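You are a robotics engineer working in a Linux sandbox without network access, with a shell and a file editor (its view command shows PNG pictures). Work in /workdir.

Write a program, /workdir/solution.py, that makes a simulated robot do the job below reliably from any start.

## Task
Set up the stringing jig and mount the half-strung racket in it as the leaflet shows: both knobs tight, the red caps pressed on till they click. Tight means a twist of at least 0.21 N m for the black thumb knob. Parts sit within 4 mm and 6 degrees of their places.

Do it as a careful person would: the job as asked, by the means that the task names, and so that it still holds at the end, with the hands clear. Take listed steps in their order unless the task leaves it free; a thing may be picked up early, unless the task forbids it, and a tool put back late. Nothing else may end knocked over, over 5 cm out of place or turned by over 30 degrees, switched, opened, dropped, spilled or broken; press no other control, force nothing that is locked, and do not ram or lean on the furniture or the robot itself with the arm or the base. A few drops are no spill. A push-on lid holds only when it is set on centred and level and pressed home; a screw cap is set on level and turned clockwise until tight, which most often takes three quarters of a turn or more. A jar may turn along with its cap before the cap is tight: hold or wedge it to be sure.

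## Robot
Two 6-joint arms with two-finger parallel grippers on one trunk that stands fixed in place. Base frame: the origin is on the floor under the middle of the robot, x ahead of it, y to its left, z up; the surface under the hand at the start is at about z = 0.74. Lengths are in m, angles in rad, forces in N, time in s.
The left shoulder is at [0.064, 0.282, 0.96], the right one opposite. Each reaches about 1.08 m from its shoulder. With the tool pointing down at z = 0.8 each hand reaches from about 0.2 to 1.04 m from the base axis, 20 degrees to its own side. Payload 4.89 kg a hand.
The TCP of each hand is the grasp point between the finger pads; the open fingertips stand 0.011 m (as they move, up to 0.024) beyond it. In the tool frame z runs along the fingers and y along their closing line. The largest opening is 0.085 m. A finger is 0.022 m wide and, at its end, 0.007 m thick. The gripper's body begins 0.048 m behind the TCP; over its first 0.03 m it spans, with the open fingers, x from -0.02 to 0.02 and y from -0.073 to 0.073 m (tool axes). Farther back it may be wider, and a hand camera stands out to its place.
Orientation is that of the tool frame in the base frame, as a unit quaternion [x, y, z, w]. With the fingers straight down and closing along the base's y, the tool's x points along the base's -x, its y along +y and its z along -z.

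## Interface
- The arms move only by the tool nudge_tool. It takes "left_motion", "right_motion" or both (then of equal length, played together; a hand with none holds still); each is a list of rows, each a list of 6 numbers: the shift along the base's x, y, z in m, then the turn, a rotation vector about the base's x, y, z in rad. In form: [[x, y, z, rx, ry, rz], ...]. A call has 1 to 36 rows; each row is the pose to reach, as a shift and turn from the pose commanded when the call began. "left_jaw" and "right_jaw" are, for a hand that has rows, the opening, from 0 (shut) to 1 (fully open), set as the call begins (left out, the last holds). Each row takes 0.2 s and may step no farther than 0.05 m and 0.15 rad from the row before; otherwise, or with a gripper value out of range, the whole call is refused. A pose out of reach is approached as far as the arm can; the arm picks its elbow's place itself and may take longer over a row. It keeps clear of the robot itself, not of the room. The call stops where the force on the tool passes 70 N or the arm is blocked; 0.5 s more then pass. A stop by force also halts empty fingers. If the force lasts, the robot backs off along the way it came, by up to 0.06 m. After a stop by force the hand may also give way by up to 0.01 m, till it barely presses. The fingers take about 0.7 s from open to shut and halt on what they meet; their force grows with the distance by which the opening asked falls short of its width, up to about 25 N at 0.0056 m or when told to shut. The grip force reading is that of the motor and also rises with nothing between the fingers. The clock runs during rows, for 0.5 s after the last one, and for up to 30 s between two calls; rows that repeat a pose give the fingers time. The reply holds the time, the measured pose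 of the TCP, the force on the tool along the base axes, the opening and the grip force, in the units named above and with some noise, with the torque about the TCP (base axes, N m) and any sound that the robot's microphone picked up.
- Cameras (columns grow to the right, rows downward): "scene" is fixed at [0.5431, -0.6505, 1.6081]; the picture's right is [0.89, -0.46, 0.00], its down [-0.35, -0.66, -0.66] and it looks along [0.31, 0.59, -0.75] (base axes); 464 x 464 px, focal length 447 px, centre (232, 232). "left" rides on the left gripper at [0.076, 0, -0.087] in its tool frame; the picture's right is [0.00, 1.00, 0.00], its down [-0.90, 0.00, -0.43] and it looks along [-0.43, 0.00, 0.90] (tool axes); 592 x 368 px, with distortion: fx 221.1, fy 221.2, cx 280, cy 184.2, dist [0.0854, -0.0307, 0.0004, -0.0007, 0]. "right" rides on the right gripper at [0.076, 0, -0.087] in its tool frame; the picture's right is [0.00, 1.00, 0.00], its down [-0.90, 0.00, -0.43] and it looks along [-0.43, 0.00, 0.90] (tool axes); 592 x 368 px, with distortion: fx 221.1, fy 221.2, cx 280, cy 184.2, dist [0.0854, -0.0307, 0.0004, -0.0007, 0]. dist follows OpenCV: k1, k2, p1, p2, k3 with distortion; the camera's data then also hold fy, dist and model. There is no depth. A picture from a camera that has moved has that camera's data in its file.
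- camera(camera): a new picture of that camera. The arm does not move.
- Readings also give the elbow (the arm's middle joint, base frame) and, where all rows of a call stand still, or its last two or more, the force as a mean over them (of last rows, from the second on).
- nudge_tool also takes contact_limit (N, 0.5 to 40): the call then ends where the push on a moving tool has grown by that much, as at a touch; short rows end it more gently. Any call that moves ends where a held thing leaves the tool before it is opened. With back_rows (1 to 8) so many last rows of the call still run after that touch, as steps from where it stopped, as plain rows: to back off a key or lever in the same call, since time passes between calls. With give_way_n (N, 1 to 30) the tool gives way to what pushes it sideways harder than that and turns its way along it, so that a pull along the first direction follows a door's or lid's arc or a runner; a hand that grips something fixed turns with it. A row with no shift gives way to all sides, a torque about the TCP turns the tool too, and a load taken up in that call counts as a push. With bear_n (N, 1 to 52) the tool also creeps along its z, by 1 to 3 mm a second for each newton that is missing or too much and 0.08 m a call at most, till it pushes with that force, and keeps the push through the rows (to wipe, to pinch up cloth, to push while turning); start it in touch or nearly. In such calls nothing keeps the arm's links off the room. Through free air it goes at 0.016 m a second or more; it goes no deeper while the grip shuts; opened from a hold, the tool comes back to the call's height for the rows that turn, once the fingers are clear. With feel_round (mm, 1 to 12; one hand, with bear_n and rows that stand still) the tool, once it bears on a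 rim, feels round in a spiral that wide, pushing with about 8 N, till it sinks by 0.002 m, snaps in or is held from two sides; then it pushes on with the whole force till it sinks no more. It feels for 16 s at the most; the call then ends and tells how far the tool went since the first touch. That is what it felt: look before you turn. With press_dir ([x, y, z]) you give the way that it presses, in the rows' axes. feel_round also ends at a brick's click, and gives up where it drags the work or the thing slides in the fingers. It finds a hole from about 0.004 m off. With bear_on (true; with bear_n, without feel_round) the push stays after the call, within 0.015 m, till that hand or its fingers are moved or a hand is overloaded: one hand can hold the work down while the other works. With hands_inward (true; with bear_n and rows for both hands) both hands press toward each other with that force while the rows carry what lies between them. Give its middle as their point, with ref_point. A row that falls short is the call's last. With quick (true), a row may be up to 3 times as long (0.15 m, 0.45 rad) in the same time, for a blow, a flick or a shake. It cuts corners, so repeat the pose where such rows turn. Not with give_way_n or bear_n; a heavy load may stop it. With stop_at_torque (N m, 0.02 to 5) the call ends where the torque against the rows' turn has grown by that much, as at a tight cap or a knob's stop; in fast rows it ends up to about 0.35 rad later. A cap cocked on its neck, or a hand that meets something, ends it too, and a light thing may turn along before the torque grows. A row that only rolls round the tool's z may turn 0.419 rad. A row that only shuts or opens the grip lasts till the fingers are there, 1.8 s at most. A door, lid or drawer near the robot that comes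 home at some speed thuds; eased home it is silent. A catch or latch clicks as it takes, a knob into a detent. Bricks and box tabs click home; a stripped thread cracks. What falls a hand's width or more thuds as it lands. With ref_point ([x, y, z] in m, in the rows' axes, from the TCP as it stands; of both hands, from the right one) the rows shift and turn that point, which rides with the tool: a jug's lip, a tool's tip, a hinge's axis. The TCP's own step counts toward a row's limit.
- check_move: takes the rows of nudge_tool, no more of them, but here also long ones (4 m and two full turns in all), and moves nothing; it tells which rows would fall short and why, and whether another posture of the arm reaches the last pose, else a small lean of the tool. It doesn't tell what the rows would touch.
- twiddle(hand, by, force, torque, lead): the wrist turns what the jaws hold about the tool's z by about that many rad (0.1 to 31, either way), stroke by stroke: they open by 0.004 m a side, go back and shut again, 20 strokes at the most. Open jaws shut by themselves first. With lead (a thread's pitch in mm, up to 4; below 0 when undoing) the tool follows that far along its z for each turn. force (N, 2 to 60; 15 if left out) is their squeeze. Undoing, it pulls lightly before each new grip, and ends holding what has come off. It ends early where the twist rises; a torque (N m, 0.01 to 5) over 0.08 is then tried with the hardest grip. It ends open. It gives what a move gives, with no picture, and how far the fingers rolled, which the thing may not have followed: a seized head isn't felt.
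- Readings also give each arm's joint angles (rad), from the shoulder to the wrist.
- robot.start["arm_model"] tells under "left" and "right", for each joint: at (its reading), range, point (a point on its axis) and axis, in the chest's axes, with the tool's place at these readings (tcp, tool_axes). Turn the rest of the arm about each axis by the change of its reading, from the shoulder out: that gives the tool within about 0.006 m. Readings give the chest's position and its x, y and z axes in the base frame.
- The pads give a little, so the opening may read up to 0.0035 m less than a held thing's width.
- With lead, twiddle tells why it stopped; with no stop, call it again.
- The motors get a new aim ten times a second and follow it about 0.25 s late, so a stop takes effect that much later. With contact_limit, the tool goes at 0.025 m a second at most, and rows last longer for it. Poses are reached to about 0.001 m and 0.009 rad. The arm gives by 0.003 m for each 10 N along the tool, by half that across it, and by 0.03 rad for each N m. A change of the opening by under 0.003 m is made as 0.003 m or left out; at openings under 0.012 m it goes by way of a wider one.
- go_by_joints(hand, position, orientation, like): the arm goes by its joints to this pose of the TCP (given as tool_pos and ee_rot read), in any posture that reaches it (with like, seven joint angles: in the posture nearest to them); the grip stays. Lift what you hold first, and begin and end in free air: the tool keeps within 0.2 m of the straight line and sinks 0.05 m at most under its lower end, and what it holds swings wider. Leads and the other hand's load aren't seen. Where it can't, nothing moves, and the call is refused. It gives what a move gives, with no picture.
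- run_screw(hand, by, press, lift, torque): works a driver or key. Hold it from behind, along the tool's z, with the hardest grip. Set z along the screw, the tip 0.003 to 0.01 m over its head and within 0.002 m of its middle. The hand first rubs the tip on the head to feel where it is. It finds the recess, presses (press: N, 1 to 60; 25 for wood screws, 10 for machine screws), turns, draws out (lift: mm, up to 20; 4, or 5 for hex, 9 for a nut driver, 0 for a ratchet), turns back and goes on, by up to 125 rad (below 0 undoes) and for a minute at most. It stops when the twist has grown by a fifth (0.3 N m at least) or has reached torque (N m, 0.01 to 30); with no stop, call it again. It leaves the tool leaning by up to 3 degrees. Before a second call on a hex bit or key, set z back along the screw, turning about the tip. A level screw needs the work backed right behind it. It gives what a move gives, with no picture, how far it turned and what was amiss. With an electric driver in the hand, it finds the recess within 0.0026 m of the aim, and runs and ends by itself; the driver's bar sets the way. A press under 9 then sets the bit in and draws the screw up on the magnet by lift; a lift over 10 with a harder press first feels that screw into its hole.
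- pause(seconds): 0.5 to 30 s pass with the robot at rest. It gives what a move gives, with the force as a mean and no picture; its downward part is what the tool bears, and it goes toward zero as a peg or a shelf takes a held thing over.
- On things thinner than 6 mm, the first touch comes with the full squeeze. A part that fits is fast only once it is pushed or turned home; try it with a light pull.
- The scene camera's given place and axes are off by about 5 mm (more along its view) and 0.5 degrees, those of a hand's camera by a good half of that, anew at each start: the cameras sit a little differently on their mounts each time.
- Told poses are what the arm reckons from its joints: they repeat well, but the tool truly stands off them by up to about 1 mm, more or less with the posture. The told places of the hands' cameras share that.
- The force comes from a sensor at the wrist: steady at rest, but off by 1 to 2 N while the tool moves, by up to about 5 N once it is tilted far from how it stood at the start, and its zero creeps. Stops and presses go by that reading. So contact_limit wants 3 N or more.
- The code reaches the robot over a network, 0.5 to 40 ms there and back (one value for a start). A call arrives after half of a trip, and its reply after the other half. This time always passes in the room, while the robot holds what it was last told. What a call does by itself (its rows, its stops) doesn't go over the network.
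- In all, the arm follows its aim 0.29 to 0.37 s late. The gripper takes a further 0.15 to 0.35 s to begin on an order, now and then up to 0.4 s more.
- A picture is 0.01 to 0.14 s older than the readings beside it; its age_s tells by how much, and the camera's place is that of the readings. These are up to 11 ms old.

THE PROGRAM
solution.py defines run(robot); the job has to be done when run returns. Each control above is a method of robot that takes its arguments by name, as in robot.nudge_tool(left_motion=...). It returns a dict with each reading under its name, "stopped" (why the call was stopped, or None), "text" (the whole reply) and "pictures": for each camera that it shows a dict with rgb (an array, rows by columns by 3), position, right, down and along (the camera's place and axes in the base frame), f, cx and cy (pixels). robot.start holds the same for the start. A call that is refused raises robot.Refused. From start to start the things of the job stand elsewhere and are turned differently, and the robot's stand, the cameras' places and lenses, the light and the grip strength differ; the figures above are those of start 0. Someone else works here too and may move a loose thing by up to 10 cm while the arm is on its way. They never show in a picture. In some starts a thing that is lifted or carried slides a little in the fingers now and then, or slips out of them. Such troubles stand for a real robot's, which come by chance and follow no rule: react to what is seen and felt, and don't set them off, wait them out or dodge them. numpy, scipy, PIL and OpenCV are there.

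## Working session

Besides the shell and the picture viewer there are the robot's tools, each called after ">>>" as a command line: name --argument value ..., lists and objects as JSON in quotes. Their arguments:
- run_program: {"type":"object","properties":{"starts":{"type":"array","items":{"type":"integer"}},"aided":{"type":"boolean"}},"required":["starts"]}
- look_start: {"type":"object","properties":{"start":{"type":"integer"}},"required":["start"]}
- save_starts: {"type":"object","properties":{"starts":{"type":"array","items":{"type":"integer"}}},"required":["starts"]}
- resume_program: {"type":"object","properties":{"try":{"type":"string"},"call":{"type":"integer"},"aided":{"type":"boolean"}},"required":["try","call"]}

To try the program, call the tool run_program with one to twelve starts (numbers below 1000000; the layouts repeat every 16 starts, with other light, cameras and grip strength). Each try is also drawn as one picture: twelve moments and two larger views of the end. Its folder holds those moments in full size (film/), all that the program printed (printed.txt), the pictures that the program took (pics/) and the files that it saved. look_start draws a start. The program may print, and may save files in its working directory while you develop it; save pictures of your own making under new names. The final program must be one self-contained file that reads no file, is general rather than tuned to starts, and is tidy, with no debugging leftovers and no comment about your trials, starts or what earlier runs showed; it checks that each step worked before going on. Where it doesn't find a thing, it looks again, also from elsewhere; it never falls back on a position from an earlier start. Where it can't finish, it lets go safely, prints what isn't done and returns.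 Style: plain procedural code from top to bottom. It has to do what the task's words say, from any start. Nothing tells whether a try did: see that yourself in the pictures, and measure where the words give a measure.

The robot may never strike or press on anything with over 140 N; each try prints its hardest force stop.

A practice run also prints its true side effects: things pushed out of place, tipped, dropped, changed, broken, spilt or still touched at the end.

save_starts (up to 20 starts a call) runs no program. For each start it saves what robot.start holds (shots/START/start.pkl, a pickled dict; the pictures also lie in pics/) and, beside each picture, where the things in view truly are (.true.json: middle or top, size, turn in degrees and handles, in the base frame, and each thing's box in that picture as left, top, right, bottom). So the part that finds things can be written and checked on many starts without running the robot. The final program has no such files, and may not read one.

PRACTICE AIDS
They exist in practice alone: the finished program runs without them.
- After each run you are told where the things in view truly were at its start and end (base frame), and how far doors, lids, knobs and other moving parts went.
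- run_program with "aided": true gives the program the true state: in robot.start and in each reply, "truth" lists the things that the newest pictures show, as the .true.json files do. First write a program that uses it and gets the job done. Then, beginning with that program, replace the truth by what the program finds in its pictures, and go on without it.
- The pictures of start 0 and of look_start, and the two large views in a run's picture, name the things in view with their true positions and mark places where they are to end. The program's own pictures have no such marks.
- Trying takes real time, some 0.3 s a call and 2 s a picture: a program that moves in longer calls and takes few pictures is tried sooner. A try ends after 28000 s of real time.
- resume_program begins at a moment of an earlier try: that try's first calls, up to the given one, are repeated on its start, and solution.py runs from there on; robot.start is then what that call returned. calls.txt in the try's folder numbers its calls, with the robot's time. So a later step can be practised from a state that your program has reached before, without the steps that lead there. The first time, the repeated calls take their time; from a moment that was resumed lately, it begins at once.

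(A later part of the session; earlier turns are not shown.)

View /workdir/v/a.png

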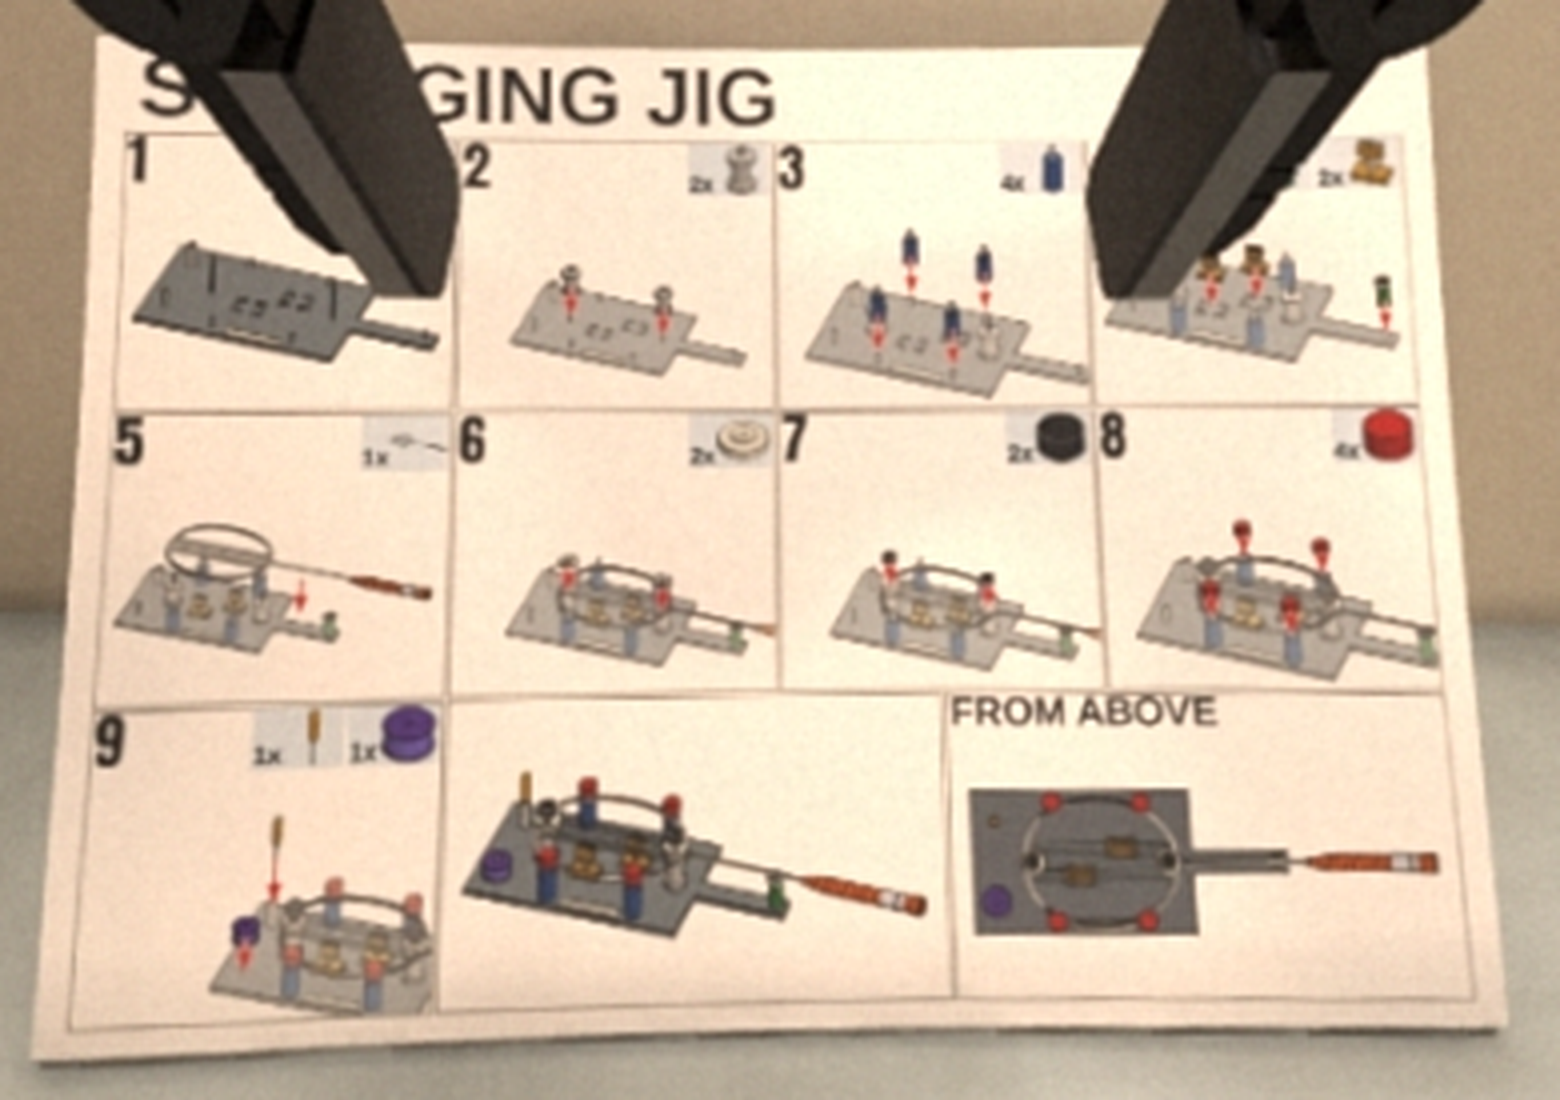

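```bash
cd /workdir; python3 - <<'E'
import pickle,numpy as np
np.set_printoptions(precision=4,suppress=True)
for s in range(16):
    d=pickle.load(open(f'shots/{s}/start.pkl','rb'))
    m=d['arm_model']
    out=[]
    for h in ('left','right'):
        P=np.array(m[h]['point']);A=np.array(m[h]['axis'])
        n=A[1]
        def perp(v):return np.linalg.norm(v-n*(v@n))
        out+=[P[0][:2],round(perp(P[3]-P[1]),4),round(perp(P[4]-P[3]),4),round((P[5]-P[0])@n,4),round(perp(P[6]-P[4]-(P[6]-P[5])@A[6]*A[6]),4),round(abs((np.array(m[h]['tcp'])-P[5])@A[6]),4)]
    print(s,*out,d['chest position'],d['chest axes'][0])
    p=d['pictures']
    print('   ',p['scene']['position'],p['scene']['f'],p['scene']['rgb'].shape,[(p[c]['f'],p[c]['fy'],p[c]['cx'],p[c]['cy'],p[c]['dist'],p[c]['rgb'].shape) for c in('left','right')])
    from scipy.spatial.transform import Rotation as Rot
    for h in('left','right'):
        R=Rot.from_quat(d[h+'_ee_rot']).as_matrix()
        print('      ',d[h+'_tool_pos'],R.T@(p[h]['position']-d[h+'_tool_pos']),R.T@p[h]['along'],R.T@p[h]['right'])
E
```

```text
0 [0.06 0.42] 0.425 0.392 -0.134 0.1 0.242 [ 0.06 -0.42] 0.425 0.392 0.134 0.1 0.2421 [-0.0001, -0.0, 0.96] [1.0, -0.0004, 0.0]
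    [ 0.5431 -0.6505  1.6081] 447.4 (464, 464, 3) [(221.1, 221.2, 280.0, 184.2, array([ 0.0854, -0.0307,  0.0004, -0.0007,  0.    ]), (368, 592, 3)), (221.1, 221.2, 280.0, 184.2, array([ 0.0854, -0.0307,  0.0004, -0.0007,  0.    ]), (368, 592, 3))]
       [0.5988, 0.3024, 1.1107] [ 0.0759 -0.0005 -0.0864] [-0.4296  0.0002  0.9031] [0.0011 1.     0.0003]
       [0.6265, -0.2653, 1.1096] [ 0.0766 -0.0002 -0.0861] [-0.4301  0.0006  0.9027] [ 0.0003  1.     -0.0007]
1 [0.06 0.42] 0.425 0.3919 -0.134 0.1 0.2421 [ 0.06 -0.42] 0.425 0.392 0.134 0.1 0.2421 [-0.0001, -0.0001, 0.9601] [1.0, -0.0004, 0.0]
    [0.4036 0.5237 1.7656] 444.9 (464, 464, 3) [(221.1, 221.2, 280.0, 184.2, array([ 0.0854, -0.0307,  0.0004, -0.0007,  0.    ]), (368, 592, 3)), (221.1, 221.2, 280.0, 184.2, array([ 0.0854, -0.0307,  0.0004, -0.0007,  0.    ]), (368, 592, 3))]
       [0.5449, 0.3487, 1.0614] [ 0.0758 -0.0011 -0.0867] [-0.4294  0.001   0.9031] [ 0.0014  1.     -0.0004]
       [0.5831, -0.1436, 1.0929] [ 0.0766 -0.0004 -0.0861] [-0.4298  0.0005  0.9029] [ 0.0005  1.     -0.0003]
2 [0.06 0.42] 0.425 0.392 -0.1339 0.1 0.2421 [ 0.06 -0.42] 0.425 0.3919 0.134 0.1 0.2421 [0.0001, -0.0001, 0.9599] [1.0, -0.0004, 0.0]
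    [ 0.5086 -0.6731  1.5597] 419.0 (464, 464, 3) [(221.1, 221.2, 280.0, 184.2, array([ 0.0854, -0.0307,  0.0004, -0.0007,  0.    ]), (368, 592, 3)), (221.1, 221.2, 280.0, 184.2, array([ 0.0854, -0.0307,  0.0004, -0.0007,  0.    ]), (368, 592, 3))]
       [0.5779, 0.3119, 1.0817] [ 0.0758  0.0003 -0.0863] [-0.429  -0.0016  0.9033] [-0.0007  1.      0.0014]
       [0.6321, -0.1979, 1.0892] [ 0.0764 -0.0002 -0.0862] [-0.4292 -0.0017  0.9033] [0.0008 1.     0.0024]
3 [0.06 0.42] 0.425 0.392 -0.134 0.1 0.2421 [ 0.06 -0.42] 0.425 0.392 0.134 0.1 0.242 [0.0, -0.0002, 0.9603] [1.0, -0.0004, 0.0]
    [ 0.5882 -0.8532  1.4998] 489.7 (464, 464, 3) [(221.1, 221.2, 280.0, 184.2, array([ 0.0854, -0.0307,  0.0004, -0.0007,  0.    ]), (368, 592, 3)), (221.1, 221.2, 280.0, 184.2, array([ 0.0854, -0.0307,  0.0004, -0.0007,  0.    ]), (368, 592, 3))]
       [0.2831, 0.5458, 1.0851] [ 0.0756 -0.0005 -0.0868] [-0.4295 -0.0008  0.9031] [-0.0015  1.      0.0002]
       [0.5451, -0.133, 1.0701] [ 0.0764 -0.0003 -0.0865] [-0.4294 -0.0006  0.9031] [-0.0006  1.      0.0004]
4 [0.06 0.42] 0.425 0.392 -0.134 0.1 0.242 [ 0.06 -0.42] 0.425 0.392 0.134 0.1 0.2421 [-0.0001, -0.0, 0.9599] [1.0, -0.0004, 0.0]
    [ 0.5624 -0.5977  1.6933] 414.1 (464, 464, 3) [(221.1, 221.2, 280.0, 184.2, array([ 0.0854, -0.0307,  0.0004, -0.0007,  0.    ]), (368, 592, 3)), (221.1, 221.2, 280.0, 184.2, array([ 0.0854, -0.0307,  0.0004, -0.0007,  0.    ]), (368, 592, 3))]
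       [0.6679, 0.329, 1.0292] [ 0.0753  0.0004 -0.0865] [-0.431   0.0005  0.9024] [-0.0018  1.     -0.0014]
       [0.5345, -0.1693, 1.0522] [ 0.0764 -0.0004 -0.0862] [-0.4317  0.0005  0.902 ] [-0.0012  1.     -0.001 ]
5 [0.06 0.42] 0.425 0.3921 -0.1341 0.1 0.2421 [ 0.06 -0.42] 0.425 0.392 0.134 0.1001 0.2421 [-0.0, 0.0, 0.9599] [1.0, 0.0, 0.0]
    [ 0.4468 -0.497   1.6669] 404.4 (464, 464, 3) [(221.1, 221.2, 280.0, 184.2, array([ 0.0854, -0.0307,  0.0004, -0.0007,  0.    ]), (368, 592, 3)), (221.1, 221.2, 280.0, 184.2, array([ 0.0854, -0.0307,  0.0004, -0.0007,  0.    ]), (368, 592, 3))]
       [0.5777, 0.393, 1.101] [ 0.0763 -0.0007 -0.0864] [-0.4309 -0.0009  0.9024] [-0.0009  1.      0.0006]
       [0.5315, -0.177, 1.0789] [ 0.0764  0.0001 -0.0858] [-0.4309 -0.0007  0.9024] [-0.0007  1.      0.0003]
6 [0.06 0.42] 0.425 0.392 -0.1341 0.1 0.242 [ 0.06 -0.42] 0.425 0.392 0.134 0.1001 0.242 [0.0001, 0.0, 0.96] [1.0, -0.0004, 0.0]
    [ 0.551  -0.7131  1.5107] 459.9 (464, 464, 3) [(221.1, 221.2, 280.0, 184.2, array([ 0.0854, -0.0307,  0.0004, -0.0007,  0.    ]), (368, 592, 3)), (221.1, 221.2, 280.0, 184.2, array([ 0.0854, -0.0307,  0.0004, -0.0007,  0.    ]), (368, 592, 3))]
       [0.5283, 0.2952, 1.1092] [ 0.0767  0.0003 -0.0864] [-0.4295 -0.0005  0.903 ] [0.0002 1.     0.0006]
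       [0.6197, -0.1734, 1.0257] [ 0.076   0.0001 -0.0863] [-0.4294 -0.0012  0.9031] [-0.0003  1.      0.0012]
7 [0.06 0.42] 0.425 0.392 -0.134 0.1 0.242 [ 0.06 -0.42] 0.425 0.3921 0.134 0.1 0.2421 [-0.0001, 0.0, 0.96] [1.0, -0.0004, 0.0]
    [0.5459 0.3042 1.8961] 460.7 (464, 464, 3) [(221.1, 221.2, 280.0, 184.2, array([ 0.0854, -0.0307,  0.0004, -0.0007,  0.    ]), (368, 592, 3)), (221.1, 221.2, 280.0, 184.2, array([ 0.0854, -0.0307,  0.0004, -0.0007,  0.    ]), (368, 592, 3))]
       [0.6145, 0.3611, 1.0625] [ 0.0761  0.0001 -0.0867] [-0.4312  0.001   0.9023] [ 0.0011  1.     -0.0006]
       [0.5928, -0.2495, 1.0395] [ 0.0761 -0.0001 -0.0863] [-0.4303  0.0012  0.9027] [ 0.0011  1.     -0.0009]
8 [0.06 0.42] 0.425 0.392 -0.134 0.1 0.242 [ 0.06 -0.42] 0.425 0.392 0.134 0.0999 0.242 [-0.0001, 0.0001, 0.9597] [1.0, 0.0, 0.0]
    [ 0.427  -0.9204  1.7627] 601.0 (464, 464, 3) [(221.1, 221.2, 280.0, 184.2, array([ 0.0854, -0.0307,  0.0004, -0.0007,  0.    ]), (368, 592, 3)), (221.1, 221.2, 280.0, 184.2, array([ 0.0854, -0.0307,  0.0004, -0.0007,  0.    ]), (368, 592, 3))]
       [0.5479, 0.3093, 1.0424] [ 0.0761 -0.0008 -0.0869] [-0.428  -0.0001  0.9039] [-0.0006  1.     -0.0001]
       [0.5295, -0.1841, 1.0913] [ 0.0768  0.     -0.086 ] [-0.4287 -0.0008  0.9035] [-0.001   1.      0.0005]
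9 [0.06 0.42] 0.425 0.392 -0.134 0.1 0.242 [ 0.06 -0.42] 0.425 0.392 0.134 0.1 0.242 [0.0002, -0.0, 0.9599] [1.0, -0.0004, 0.0]
    [ 0.2023 -0.8587  2.3391] 637.4 (464, 464, 3) [(221.1, 221.2, 280.0, 184.2, array([ 0.0854, -0.0307,  0.0004, -0.0007,  0.    ]), (368, 592, 3)), (221.1, 221.2, 280.0, 184.2, array([ 0.0854, -0.0307,  0.0004, -0.0007,  0.    ]), (368, 592, 3))]
       [0.5658, 0.2831, 1.0844] [ 0.0761 -0.0002 -0.0868] [-0.4311 -0.0003  0.9023] [0.0015 1.     0.0011]
       [0.571, -0.1781, 1.1183] [ 0.0767  0.     -0.0858] [-0.4307  0.0004  0.9025] [ 0.0007  1.     -0.0001]
10 [0.06 0.42] 0.425 0.3921 -0.134 0.1 0.242 [ 0.06 -0.42] 0.425 0.3921 0.134 0.1 0.242 [-0.0001, -0.0002, 0.9599] [1.0, -0.0004, 0.0]
    [ 0.3253 -1.0493  1.6584] 637.4 (464, 464, 3) [(221.1, 221.2, 280.0, 184.2, array([ 0.0854, -0.0307,  0.0004, -0.0007,  0.    ]), (368, 592, 3)), (221.1, 221.2, 280.0, 184.2, array([ 0.0854, -0.0307,  0.0004, -0.0007,  0.    ]), (368, 592, 3))]
       [0.6243, 0.2957, 1.0414] [ 0.077   0.0005 -0.0869] [-0.4323  0.0003  0.9018] [0.0017 1.     0.0005]
       [0.5443, -0.1321, 1.0367] [ 0.0758  0.0003 -0.0859] [-0.4308  0.0007  0.9025] [ 0.0003  1.     -0.0006]
11 [0.06 0.42] 0.425 0.392 -0.134 0.1 0.242 [ 0.06 -0.42] 0.425 0.392 0.134 0.0999 0.2421 [-0.0001, 0.0001, 0.9599] [1.0, -0.0004, 0.0]
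    [ 0.3206 -0.9448  2.3336] 637.4 (464, 464, 3) [(221.1, 221.2, 280.0, 184.2, array([ 0.0854, -0.0307,  0.0004, -0.0007,  0.    ]), (368, 592, 3)), (221.1, 221.2, 280.0, 184.2, array([ 0.0854, -0.0307,  0.0004, -0.0007,  0.    ]), (368, 592, 3))]
       [0.6008, 0.3493, 1.101] [ 0.0757  0.0008 -0.0866] [-0.4313 -0.0005  0.9023] [-0.0002  1.      0.0004]
       [0.6702, -0.2362, 1.0446] [ 0.0763 -0.0003 -0.0862] [-0.4313 -0.      0.9021] [0.0011 1.     0.0006]
12 [0.06 0.42] 0.4249 0.392 -0.134 0.1001 0.2421 [ 0.06 -0.42] 0.4249 0.392 0.134 0.0999 0.2421 [0.0, 0.0, 0.9599] [1.0, -0.0004, 0.0]
    [ 0.4526 -0.5375  1.6401] 412.4 (464, 464, 3) [(221.1, 221.2, 280.0, 184.2, array([ 0.0854, -0.0307,  0.0004, -0.0007,  0.    ]), (368, 592, 3)), (221.1, 221.2, 280.0, 184.2, array([ 0.0854, -0.0307,  0.0004, -0.0007,  0.    ]), (368, 592, 3))]
       [0.6782, 0.3839, 1.0511] [ 0.0772 -0.0004 -0.0865] [-0.4316  0.0017  0.902 ] [ 0.0023  1.     -0.0008]
       [0.5475, -0.1189, 1.1007] [ 0.0766  0.0004 -0.0859] [-0.4327  0.0012  0.9016] [ 0.0022  1.     -0.0003]
13 [0.06 0.42] 0.425 0.392 -0.134 0.1 0.242 [ 0.06 -0.42] 0.425 0.392 0.134 0.1001 0.2421 [-0.0001, -0.0, 0.9599] [1.0, -0.0004, 0.0]
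    [ 0.5008 -0.6608  1.4856] 482.1 (464, 464, 3) [(221.1, 221.2, 280.0, 184.2, array([ 0.0854, -0.0307,  0.0004, -0.0007,  0.    ]), (368, 592, 3)), (221.1, 221.2, 280.0, 184.2, array([ 0.0854, -0.0307,  0.0004, -0.0007,  0.    ]), (368, 592, 3))]
       [0.4835, 0.2835, 1.123] [ 0.0755  0.0003 -0.0864] [-0.4309 -0.0001  0.9024] [0.002  1.     0.0011]
       [0.5484, -0.1171, 1.0218] [ 0.0762 -0.0004 -0.0864] [-0.4301  0.0003  0.9028] [0.0015 1.     0.0003]
14 [0.06 0.42] 0.425 0.392 -0.134 0.1 0.242 [ 0.06 -0.42] 0.425 0.392 0.1341 0.1 0.242 [0.0, -0.0001, 0.9601] [1.0, -0.0004, 0.0]
    [ 0.4735 -0.5432  1.7799] 418.5 (464, 464, 3) [(221.1, 221.2, 280.0, 184.2, array([ 0.0854, -0.0307,  0.0004, -0.0007,  0.    ]), (368, 592, 3)), (221.1, 221.2, 280.0, 184.2, array([ 0.0854, -0.0307,  0.0004, -0.0007,  0.    ]), (368, 592, 3))]
       [0.5417, 0.2822, 1.0987] [ 0.0757  0.     -0.0868] [-0.4307 -0.0014  0.9025] [-0.0019  1.      0.0007]
       [0.6167, -0.2505, 1.0387] [ 0.0765 -0.0003 -0.0859] [-0.4309  0.0001  0.9024] [-0.0001  1.     -0.0001]
15 [0.06 0.42] 0.425 0.392 -0.134 0.1 0.242 [ 0.06 -0.42] 0.425 0.3921 0.134 0.0999 0.2421 [-0.0001, 0.0, 0.96] [1.0, -0.0004, 0.0]
    [ 0.3746 -0.6214  2.0354] 547.5 (464, 464, 3) [(221.1, 221.2, 280.0, 184.2, array([ 0.0854, -0.0307,  0.0004, -0.0007,  0.    ]), (368, 592, 3)), (221.1, 221.2, 280.0, 184.2, array([ 0.0854, -0.0307,  0.0004, -0.0007,  0.    ]), (368, 592, 3))]
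       [0.599, 0.331, 1.0221] [ 0.076  -0.0005 -0.0867] [-0.4297  0.0024  0.903 ] [ 0.0002  1.     -0.0024]
       [0.5172, -0.2159, 1.0771] [ 0.0763 -0.0005 -0.086 ] [-0.4296  0.0024  0.903 ] [ 0.0008  1.     -0.0023]
```

```bash
cd /workdir; cat > lib0.py <<'E'
import numpy as np, cv2, pickle, time
from scipy.spatial.transform import Rotation as Rot
np.set_printoptions(precision=4,suppress=True,linewidth=150)
DOWN=np.array([[-1.,0,0],[0,1,0],[0,0,-1]])
CAM=np.array([0.076,0,-0.0865]); ALONG=np.array([-0.43,0,0.903])
S={}
def init(robot):
    S['robot']=robot; S['last']=robot.start
def Rz(a): return Rot.from_rotvec([0,0,np.radians(a)]).as_matrix()
def Ry(a): return Rot.from_rotvec([0,np.radians(a),0]).as_matrix()
def Rx(a): return Rot.from_rotvec([np.radians(a),0,0]).as_matrix()
def meas(h):
    r=S['last'];return np.array(r[h+'_tool_pos']),Rot.from_quat(r[h+'_ee_rot']).as_matrix()
def ik(h,p,R):
    side=1 if h=='right' else -1
    base=np.array([0.06,-0.42*side,0.96]);P5=p-0.242*R[:,2];d=P5-base
    q1=np.arctan2(d[1],d[0])-side*np.arcsin(0.134/np.hypot(d[0],d[1]))
    e=np.array([np.cos(q1),np.sin(q1),0]);n=np.array([-e[1],e[0],0])
    a5=np.cross(R[:,2],n);a5/=np.linalg.norm(a5);W=P5-0.1*a5
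    return np.hypot((W-base)@e,W[2]-base[2]),np.arctan2(a5@R[:,1],-a5@R[:,0]),W
def move(h,p,R=None,jaw=None,step=0.045,rstep=0.14,hold=0,**kw):
    p0,R0=meas(h); p=np.array(p,float)
    if R is None:R=R0
    if ik(h,p,R)[0]>0.812: print('FAR',h,p,ik(h,p,R))
    rv=Rot.from_matrix(R@R0.T).as_rotvec()
    n=max(1,int(np.ceil(max(np.linalg.norm(p-p0)/step,np.linalg.norm(rv)/rstep))))
    rows=[list((p-p0)*k/n)+list(rv*k/n) for k in range(1,n+1)]
    rows+= [rows[-1]]*hold
    a={h+'_motion':rows}
    if jaw is not None:a[h+'_jaw']=jaw
    r=S['robot'].nudge_tool(**a,**kw);S['last']=r
    if r['stopped']: print('stopped',r['stopped'])
    elif np.linalg.norm(meas(h)[0]-p)>0.003: print('short',h,p,meas(h)[0])
    return r
def snap(c,name=None):
    r=S['robot'].camera(camera=c);S['last']=r
    p=r['pictures'][c]
    if name: pickle.dump(dict(pic=p,truth=r.get('truth'),r={k:v for k,v in r.items() if k!='pictures'}),open(name+'.pkl','wb'))
    return p
def view(h,target,R,d,name=None,up=0.3):
    dirn=R@(ALONG+up*np.array([0.903,0,0.43]));dirn/=np.linalg.norm(dirn)
    p=np.array(target)-d*dirn-R@CAM
    move(h,p,R,hold=1)
    print(name,p,ik(h,p,R)[:2],S['last'][h+'_joint angles'][-1])
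    return snap(h,name)
E
cat lib0.py > solution.py; cat >> solution.py <<'E'
def run(robot):
    init(robot)
    k=[0]
    def shot(h,p,R):
        k[0]+=1
        move(h,p,R,hold=1); print(k[0],h,p,ik(h,np.array(p),R)[:2],S['last'][h+'_joint angles'][-1])
        snap(h,'e%02d'%k[0])
    D=DOWN
    shot('right',[0.70,-0.27,0.93],D)
    shot('right',[0.66,-0.25,0.865],D)
    shot('right',[0.70,-0.39,0.86],D)
    shot('right',[0.86,-0.37,0.84],D)
    shot('right',[0.86,-0.37,0.84],Rz(80)@D)
    shot('right',[0.82,-0.33,0.85],Rz(-80)@D)
    shot('right',[0.82,-0.33,0.85],D)
    shot('right',[0.86,-0.2,0.88],D)
    shot('right',[0.86,-0.05,0.89],Ry(-10)@D)
    move('right',[0.6,-0.3,1.05],D)
    shot('left',[0.70,0.4,0.87],D)
    shot('left',[0.85,0.05,0.89],D)
    shot('left',[0.85,0.18,0.89],D)
    shot('left',[0.92,0.33,0.89],D)
    shot('left',[0.92,0.46,0.82],D)
    move('left',[0.85,0.3,1.0],D)
    # leaflet
    for h,y,z in (('left',0.15,0.96),('left',0.05,0.9),('left',0.13,0.86)):
        R=Rz(-20)@Ry(-55)@D
        for x in np.arange(1.14,0.9,-0.005):
            p=np.array([x,y,z])
            if ik(h,p,R)[0]<0.81 and (p-[1.15,0,0.875])@[-0.89,0,0.46]>0.055:break
        shot(h,[x,y,z+0.03],R)
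    move('left',[0.8,0.3,1.1],R);move('left',[0.6,0.4,1.1],D)
    move('right',[0.85,-0.15,1.1],Rz(20)@Ry(-55)@D)
    for h,y,z in (('right',-0.13,0.99),('right',-0.05,0.93),('right',-0.12,0.89)):
        R=Rz(20)@Ry(-55)@D
        for x in np.arange(1.14,0.9,-0.005):
            p=np.array([x,y,z])
            if ik(h,p,R)[0]<0.81 and (p-[1.15,0,0.875])@[-0.89,0,0.46]>0.055:break
        shot(h,[x,y,z],R)
E
```

```text
(no output)
```

>>> run_program --starts '[0]'

```text
start 0: the program crashed; ended at 2 s after 2 calls; force stops 0; side effects: none; picture: runs/004_start0/film.png
truly, at the start (base frame, m): stringing jig base middle [0.858, -0.011, 0.793], turned -90.0 degrees; silver end post middle [0.768, -0.215, 0.78], turned -90.0 degrees; white clamp disc middle [0.971, 0.523, 0.754], turned -144.0 degrees; silver end post middle [0.843, -0.327, 0.759], turned -85.0 degrees; white clamp disc middle [0.958, 0.453, 0.754], turned -90.0 degrees; blue side post middle [0.708, -0.206, 0.787], turned -90.0 degrees; blue side post middle [0.708, -0.262, 0.787], turned -90.0 degrees; blue side post middle [0.708, -0.318, 0.787], turned -90.0 degrees; blue side post middle [0.842, -0.4, 0.754], turned 86.0 degrees; brass string clamp middle [0.651, -0.22, 0.777], turned -90.0 degrees; brass string clamp middle [0.723, -0.396, 0.777], turned 59.0 degrees; green shaft rest middle [0.88, -0.354, 0.768], turned 9.0 degrees; purple string spool middle [0.885, 0.324, 0.761], turned -90.0 degrees; yellow setting awl middle [0.955, 0.305, 0.801], turned -90.0 degrees; half-strung racket middle [0.685, 0.19, 0.751], turned -7.0 degrees; black thumb knob middle [0.93, 0.384, 0.76], turned 47.0 degrees
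truly, at the end (base frame, m): stringing jig base middle [0.858, -0.011, 0.793], turned -90.0 degrees; silver end post middle [0.768, -0.215, 0.78], turned -90.0 degrees; white clamp disc middle [0.971, 0.523, 0.754], turned -144.0 degrees; silver end post middle [0.843, -0.327, 0.759], turned -85.0 degrees; white clamp disc middle [0.958, 0.453, 0.754], turned -90.0 degrees; blue side post middle [0.708, -0.206, 0.787], turned -90.0 degrees; blue side post middle [0.708, -0.262, 0.787], turned -90.0 degrees; blue side post middle [0.708, -0.318, 0.787], turned -90.0 degrees; blue side post middle [0.842, -0.4, 0.754], turned 86.0 degrees; brass string clamp middle [0.651, -0.22, 0.777], turned -90.0 degrees; brass string clamp middle [0.723, -0.396, 0.777], turned 59.0 degrees; green shaft rest middle [0.88, -0.354, 0.768], turned 9.0 degrees; purple string spool middle [0.885, 0.324, 0.761], turned -90.0 degrees; yellow setting awl middle [0.955, 0.305, 0.801], turned -90.0 degrees; half-strung racket middle [0.685, 0.19, 0.751], turned -7.0 degrees; black thumb knob middle [0.93, 0.384, 0.76], turned 47.0 degrees
1 right [0.7, -0.27, 0.93] (np.float64(0.5834209100582508), np.float64(0.024929754795591345)) 0.028
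Traceback (most recent call last):
  File "solution.py", line 55, in run
    shot('right',[0.66,-0.25,0.865],D)
    ~~~~^^^^^^^^^^^^^^^^^^^^^^^^^^^^^^
  File "solution.py", line 51, in shot
    move(h,p,R,hold=1); print(k[0],h,p,ik(h,np.array(p),R)[:2],S['last'][h+'_joint angles'][-1])
    ~~~~^^^^^^^^^^^^^^
  File "solution.py", line 22, in move
    p0,R0=meas(h); p=np.array(p,float)
          ~~~~^^^
  File "solution.py", line 13, in meas
    r=S['last'];return np.array(r[h+'_tool_pos']),Rot.from_quat(r[h+'_ee_rot']).as_matrix()
                                ~^^^^^^^^^^^^^^^
KeyError: 'right_tool_pos'
```

```bash
cd /workdir; sed -i "s/r=S\['robot'\].camera(camera=c);S\['last'\]=r/r=S['robot'].camera(camera=c)/; s/r={k:v for k,v in r.items() if k!='pictures'}/r={k:v for k,v in S['last'].items() if k!='pictures'},text=r['text']/" lib0.py solution.py; python3 -c "
import pickle;print(pickle.load(open('runs/004_start0/e01.pkl','rb'))['r'])"
```

```text
{'stopped': None, 'text': 'taken', 'taken': ''}
```

>>> run_program --starts '[0]' --aided true

```text
start 0: the program ran to its end; ended at 55 s after 45 calls; force stops 0; side effects: none; picture: runs/005_start0/film.png
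truly, at the start (base frame, m): stringing jig base middle [0.858, -0.011, 0.793], turned -90.0 degrees; silver end post middle [0.768, -0.215, 0.78], turned -90.0 degrees; white clamp disc middle [0.971, 0.523, 0.754], turned -144.0 degrees; silver end post middle [0.843, -0.327, 0.759], turned -85.0 degrees; white clamp disc middle [0.958, 0.453, 0.754], turned -90.0 degrees; blue side post middle [0.708, -0.206, 0.787], turned -90.0 degrees; blue side post middle [0.708, -0.262, 0.787], turned -90.0 degrees; blue side post middle [0.708, -0.318, 0.787], turned -90.0 degrees; blue side post middle [0.842, -0.4, 0.754], turned 86.0 degrees; brass string clamp middle [0.651, -0.22, 0.777], turned -90.0 degrees; brass string clamp middle [0.723, -0.396, 0.777], turned 59.0 degrees; green shaft rest middle [0.88, -0.354, 0.768], turned 9.0 degrees; purple string spool middle [0.885, 0.324, 0.761], turned -90.0 degrees; yellow setting awl middle [0.955, 0.305, 0.801], turned -90.0 degrees; half-strung racket middle [0.685, 0.19, 0.751], turned -7.0 degrees; black thumb knob middle [0.93, 0.384, 0.76], turned 47.0 degrees
truly, at the end (base frame, m): stringing jig base middle [0.858, -0.011, 0.793], turned -90.0 degrees; white clamp disc middle [0.971, 0.523, 0.754], turned -144.0 degrees; silver end post middle [0.843, -0.327, 0.759], turned -85.0 degrees; white clamp disc middle [0.958, 0.453, 0.754], turned -90.0 degrees; blue side post middle [0.708, -0.318, 0.787], turned -90.0 degrees; blue side post middle [0.842, -0.4, 0.754], turned 86.0 degrees; brass string clamp middle [0.723, -0.396, 0.777], turned 59.0 degrees; green shaft rest middle [0.88, -0.354, 0.768], turned 9.0 degrees; purple string spool middle [0.885, 0.324, 0.761], turned -90.0 degrees; yellow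 setting awl middle [0.955, 0.305, 0.801], turned -90.0 degrees; half-strung racket middle [0.685, 0.19, 0.751], turned -7.0 degrees; black thumb knob middle [0.93, 0.384, 0.76], turned 47.0 degrees; black thumb knob middle [0.875, 0.377, 0.76], turned 180.0 degrees; red post cap middle [0.863, 0.432, 0.757], turned -35.0 degrees; red post cap middle [0.861, 0.491, 0.757], turned -21.0 degrees; red post cap middle [0.997, 0.374, 0.754], turned 135.0 degrees
1 right [0.7, -0.27, 0.93] (np.float64(0.5834209100582508), np.float64(0.024929754795591345)) 0.028
2 right [0.66, -0.25, 0.865] (np.float64(0.529851541105322), np.float64(0.05953321286170124)) 0.054
3 right [0.7, -0.39, 0.86] (np.float64(0.5453451532477542), np.float64(-0.16386018880168646)) -0.159
4 right [0.86, -0.37, 0.84] (np.float64(0.7009791776228194), np.float64(-0.10554362567298872)) -0.11
5 right [0.86, -0.37, 0.84] (np.float64(0.7009791776228194), np.float64(-1.5018070272684523)) -1.501
6 right [0.82, -0.33, 0.85] (np.float64(0.6666861495861361), np.float64(1.338135932380768)) 1.34
7 right [0.82, -0.33, 0.85] (np.float64(0.6666861495861361), np.float64(-0.05812746921469551)) -0.058
8 right [0.86, -0.2, 0.88] (np.float64(0.7368356060294899), np.float64(0.10615133162965394)) 0.106
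9 right [0.86, -0.05, 0.89] (np.float64(0.7496508089645522), np.float64(0.2903447183785486)) 0.293
10 left [0.7, 0.4, 0.87] (np.float64(0.5476505873410433), np.float64(0.17959144213669606)) -0.182
11 left [0.85, 0.05, 0.89] (np.float64(0.7811709159972611), np.float64(-0.2837941092083278)) 0.283
12 left [0.85, 0.18, 0.89] (np.float64(0.7351102156094386), np.float64(-0.1319198728596932)) 0.14
13 left [0.92, 0.33, 0.89] (np.float64(0.7736135277091817), np.float64(0.05132311770855021)) -0.052
14 left [0.92, 0.46, 0.82] (np.float64(0.7573377668584634), np.float64(0.20275920502961967)) -0.204
15 left [np.float64(1.0950000000000009), 0.15, 0.99] (np.float64(0.8081453911508656), np.float64(0.1570559174549853)) -0.154
16 left [np.float64(1.0700000000000014), 0.05, 0.93] (np.float64(0.8097724597025023), np.float64(0.08691596209535797)) -0.084
17 left [np.float64(1.0800000000000012), 0.13, 0.89] (np.float64(0.7939282500012964), np.float64(0.14216113414482417)) -0.14
18 right [np.float64(1.090000000000001), -0.13, 0.99] (np.float64(0.8083795168035387), np.float64(-0.14288377314304734)) -0.14
19 right [np.float64(1.0700000000000014), -0.05, 0.93] (np.float64(0.8097724597025023), np.float64(-0.08691596209535797)) -0.091
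20 right [np.float64(1.090000000000001), -0.12, 0.89] (np.float64(0.8064397957778436), np.float64(-0.1360201229676742)) -0.14
```

```bash
cd /workdir; cat > pm.py <<'E'
import sys,pickle,cv2,numpy as np
# pm.py out cols scale files... (pkl or png), rotated 180
out,cols,sc=sys.argv[1],int(sys.argv[2]),float(sys.argv[3])
ims=[]
for f in sys.argv[4:]:
    im=pickle.load(open(f,'rb'))['pic']['rgb'][:,:,::-1] if f.endswith('pkl') else cv2.imread(f)
    im=cv2.resize(np.ascontiguousarray(im),None,fx=sc,fy=sc,interpolation=cv2.INTER_CUBIC if sc>=1 else cv2.INTER_AREA)
    cv2.putText(im,f.split('/')[-1][:-4],(4,14),0,0.5,(0,255,255),1)
    ims.append(im)
h=max(i.shape[0] for i in ims);w=max(i.shape[1] for i in ims)
M=np.zeros((h*((len(ims)+cols-1)//cols),w*cols,3),np.uint8)
for k,i in enumerate(ims):M[k//cols*h:k//cols*h+i.shape[0],k%cols*w:k%cols*w+i.shape[1]]=i
cv2.imwrite(out,M)
E
d=runs/005_start0; python3 pm.py v/a.png 2 1.6 $d/e0[1-6].pkl;python3 pm.py v/b.png 2 1.6 $d/e0[7-9].pkl $d/e1[0-4].pkl;python3 pm.py v/c.png 2 1.6 $d/e1[5-9].pkl $d/e20.pkl
```

```text
(no output)
```

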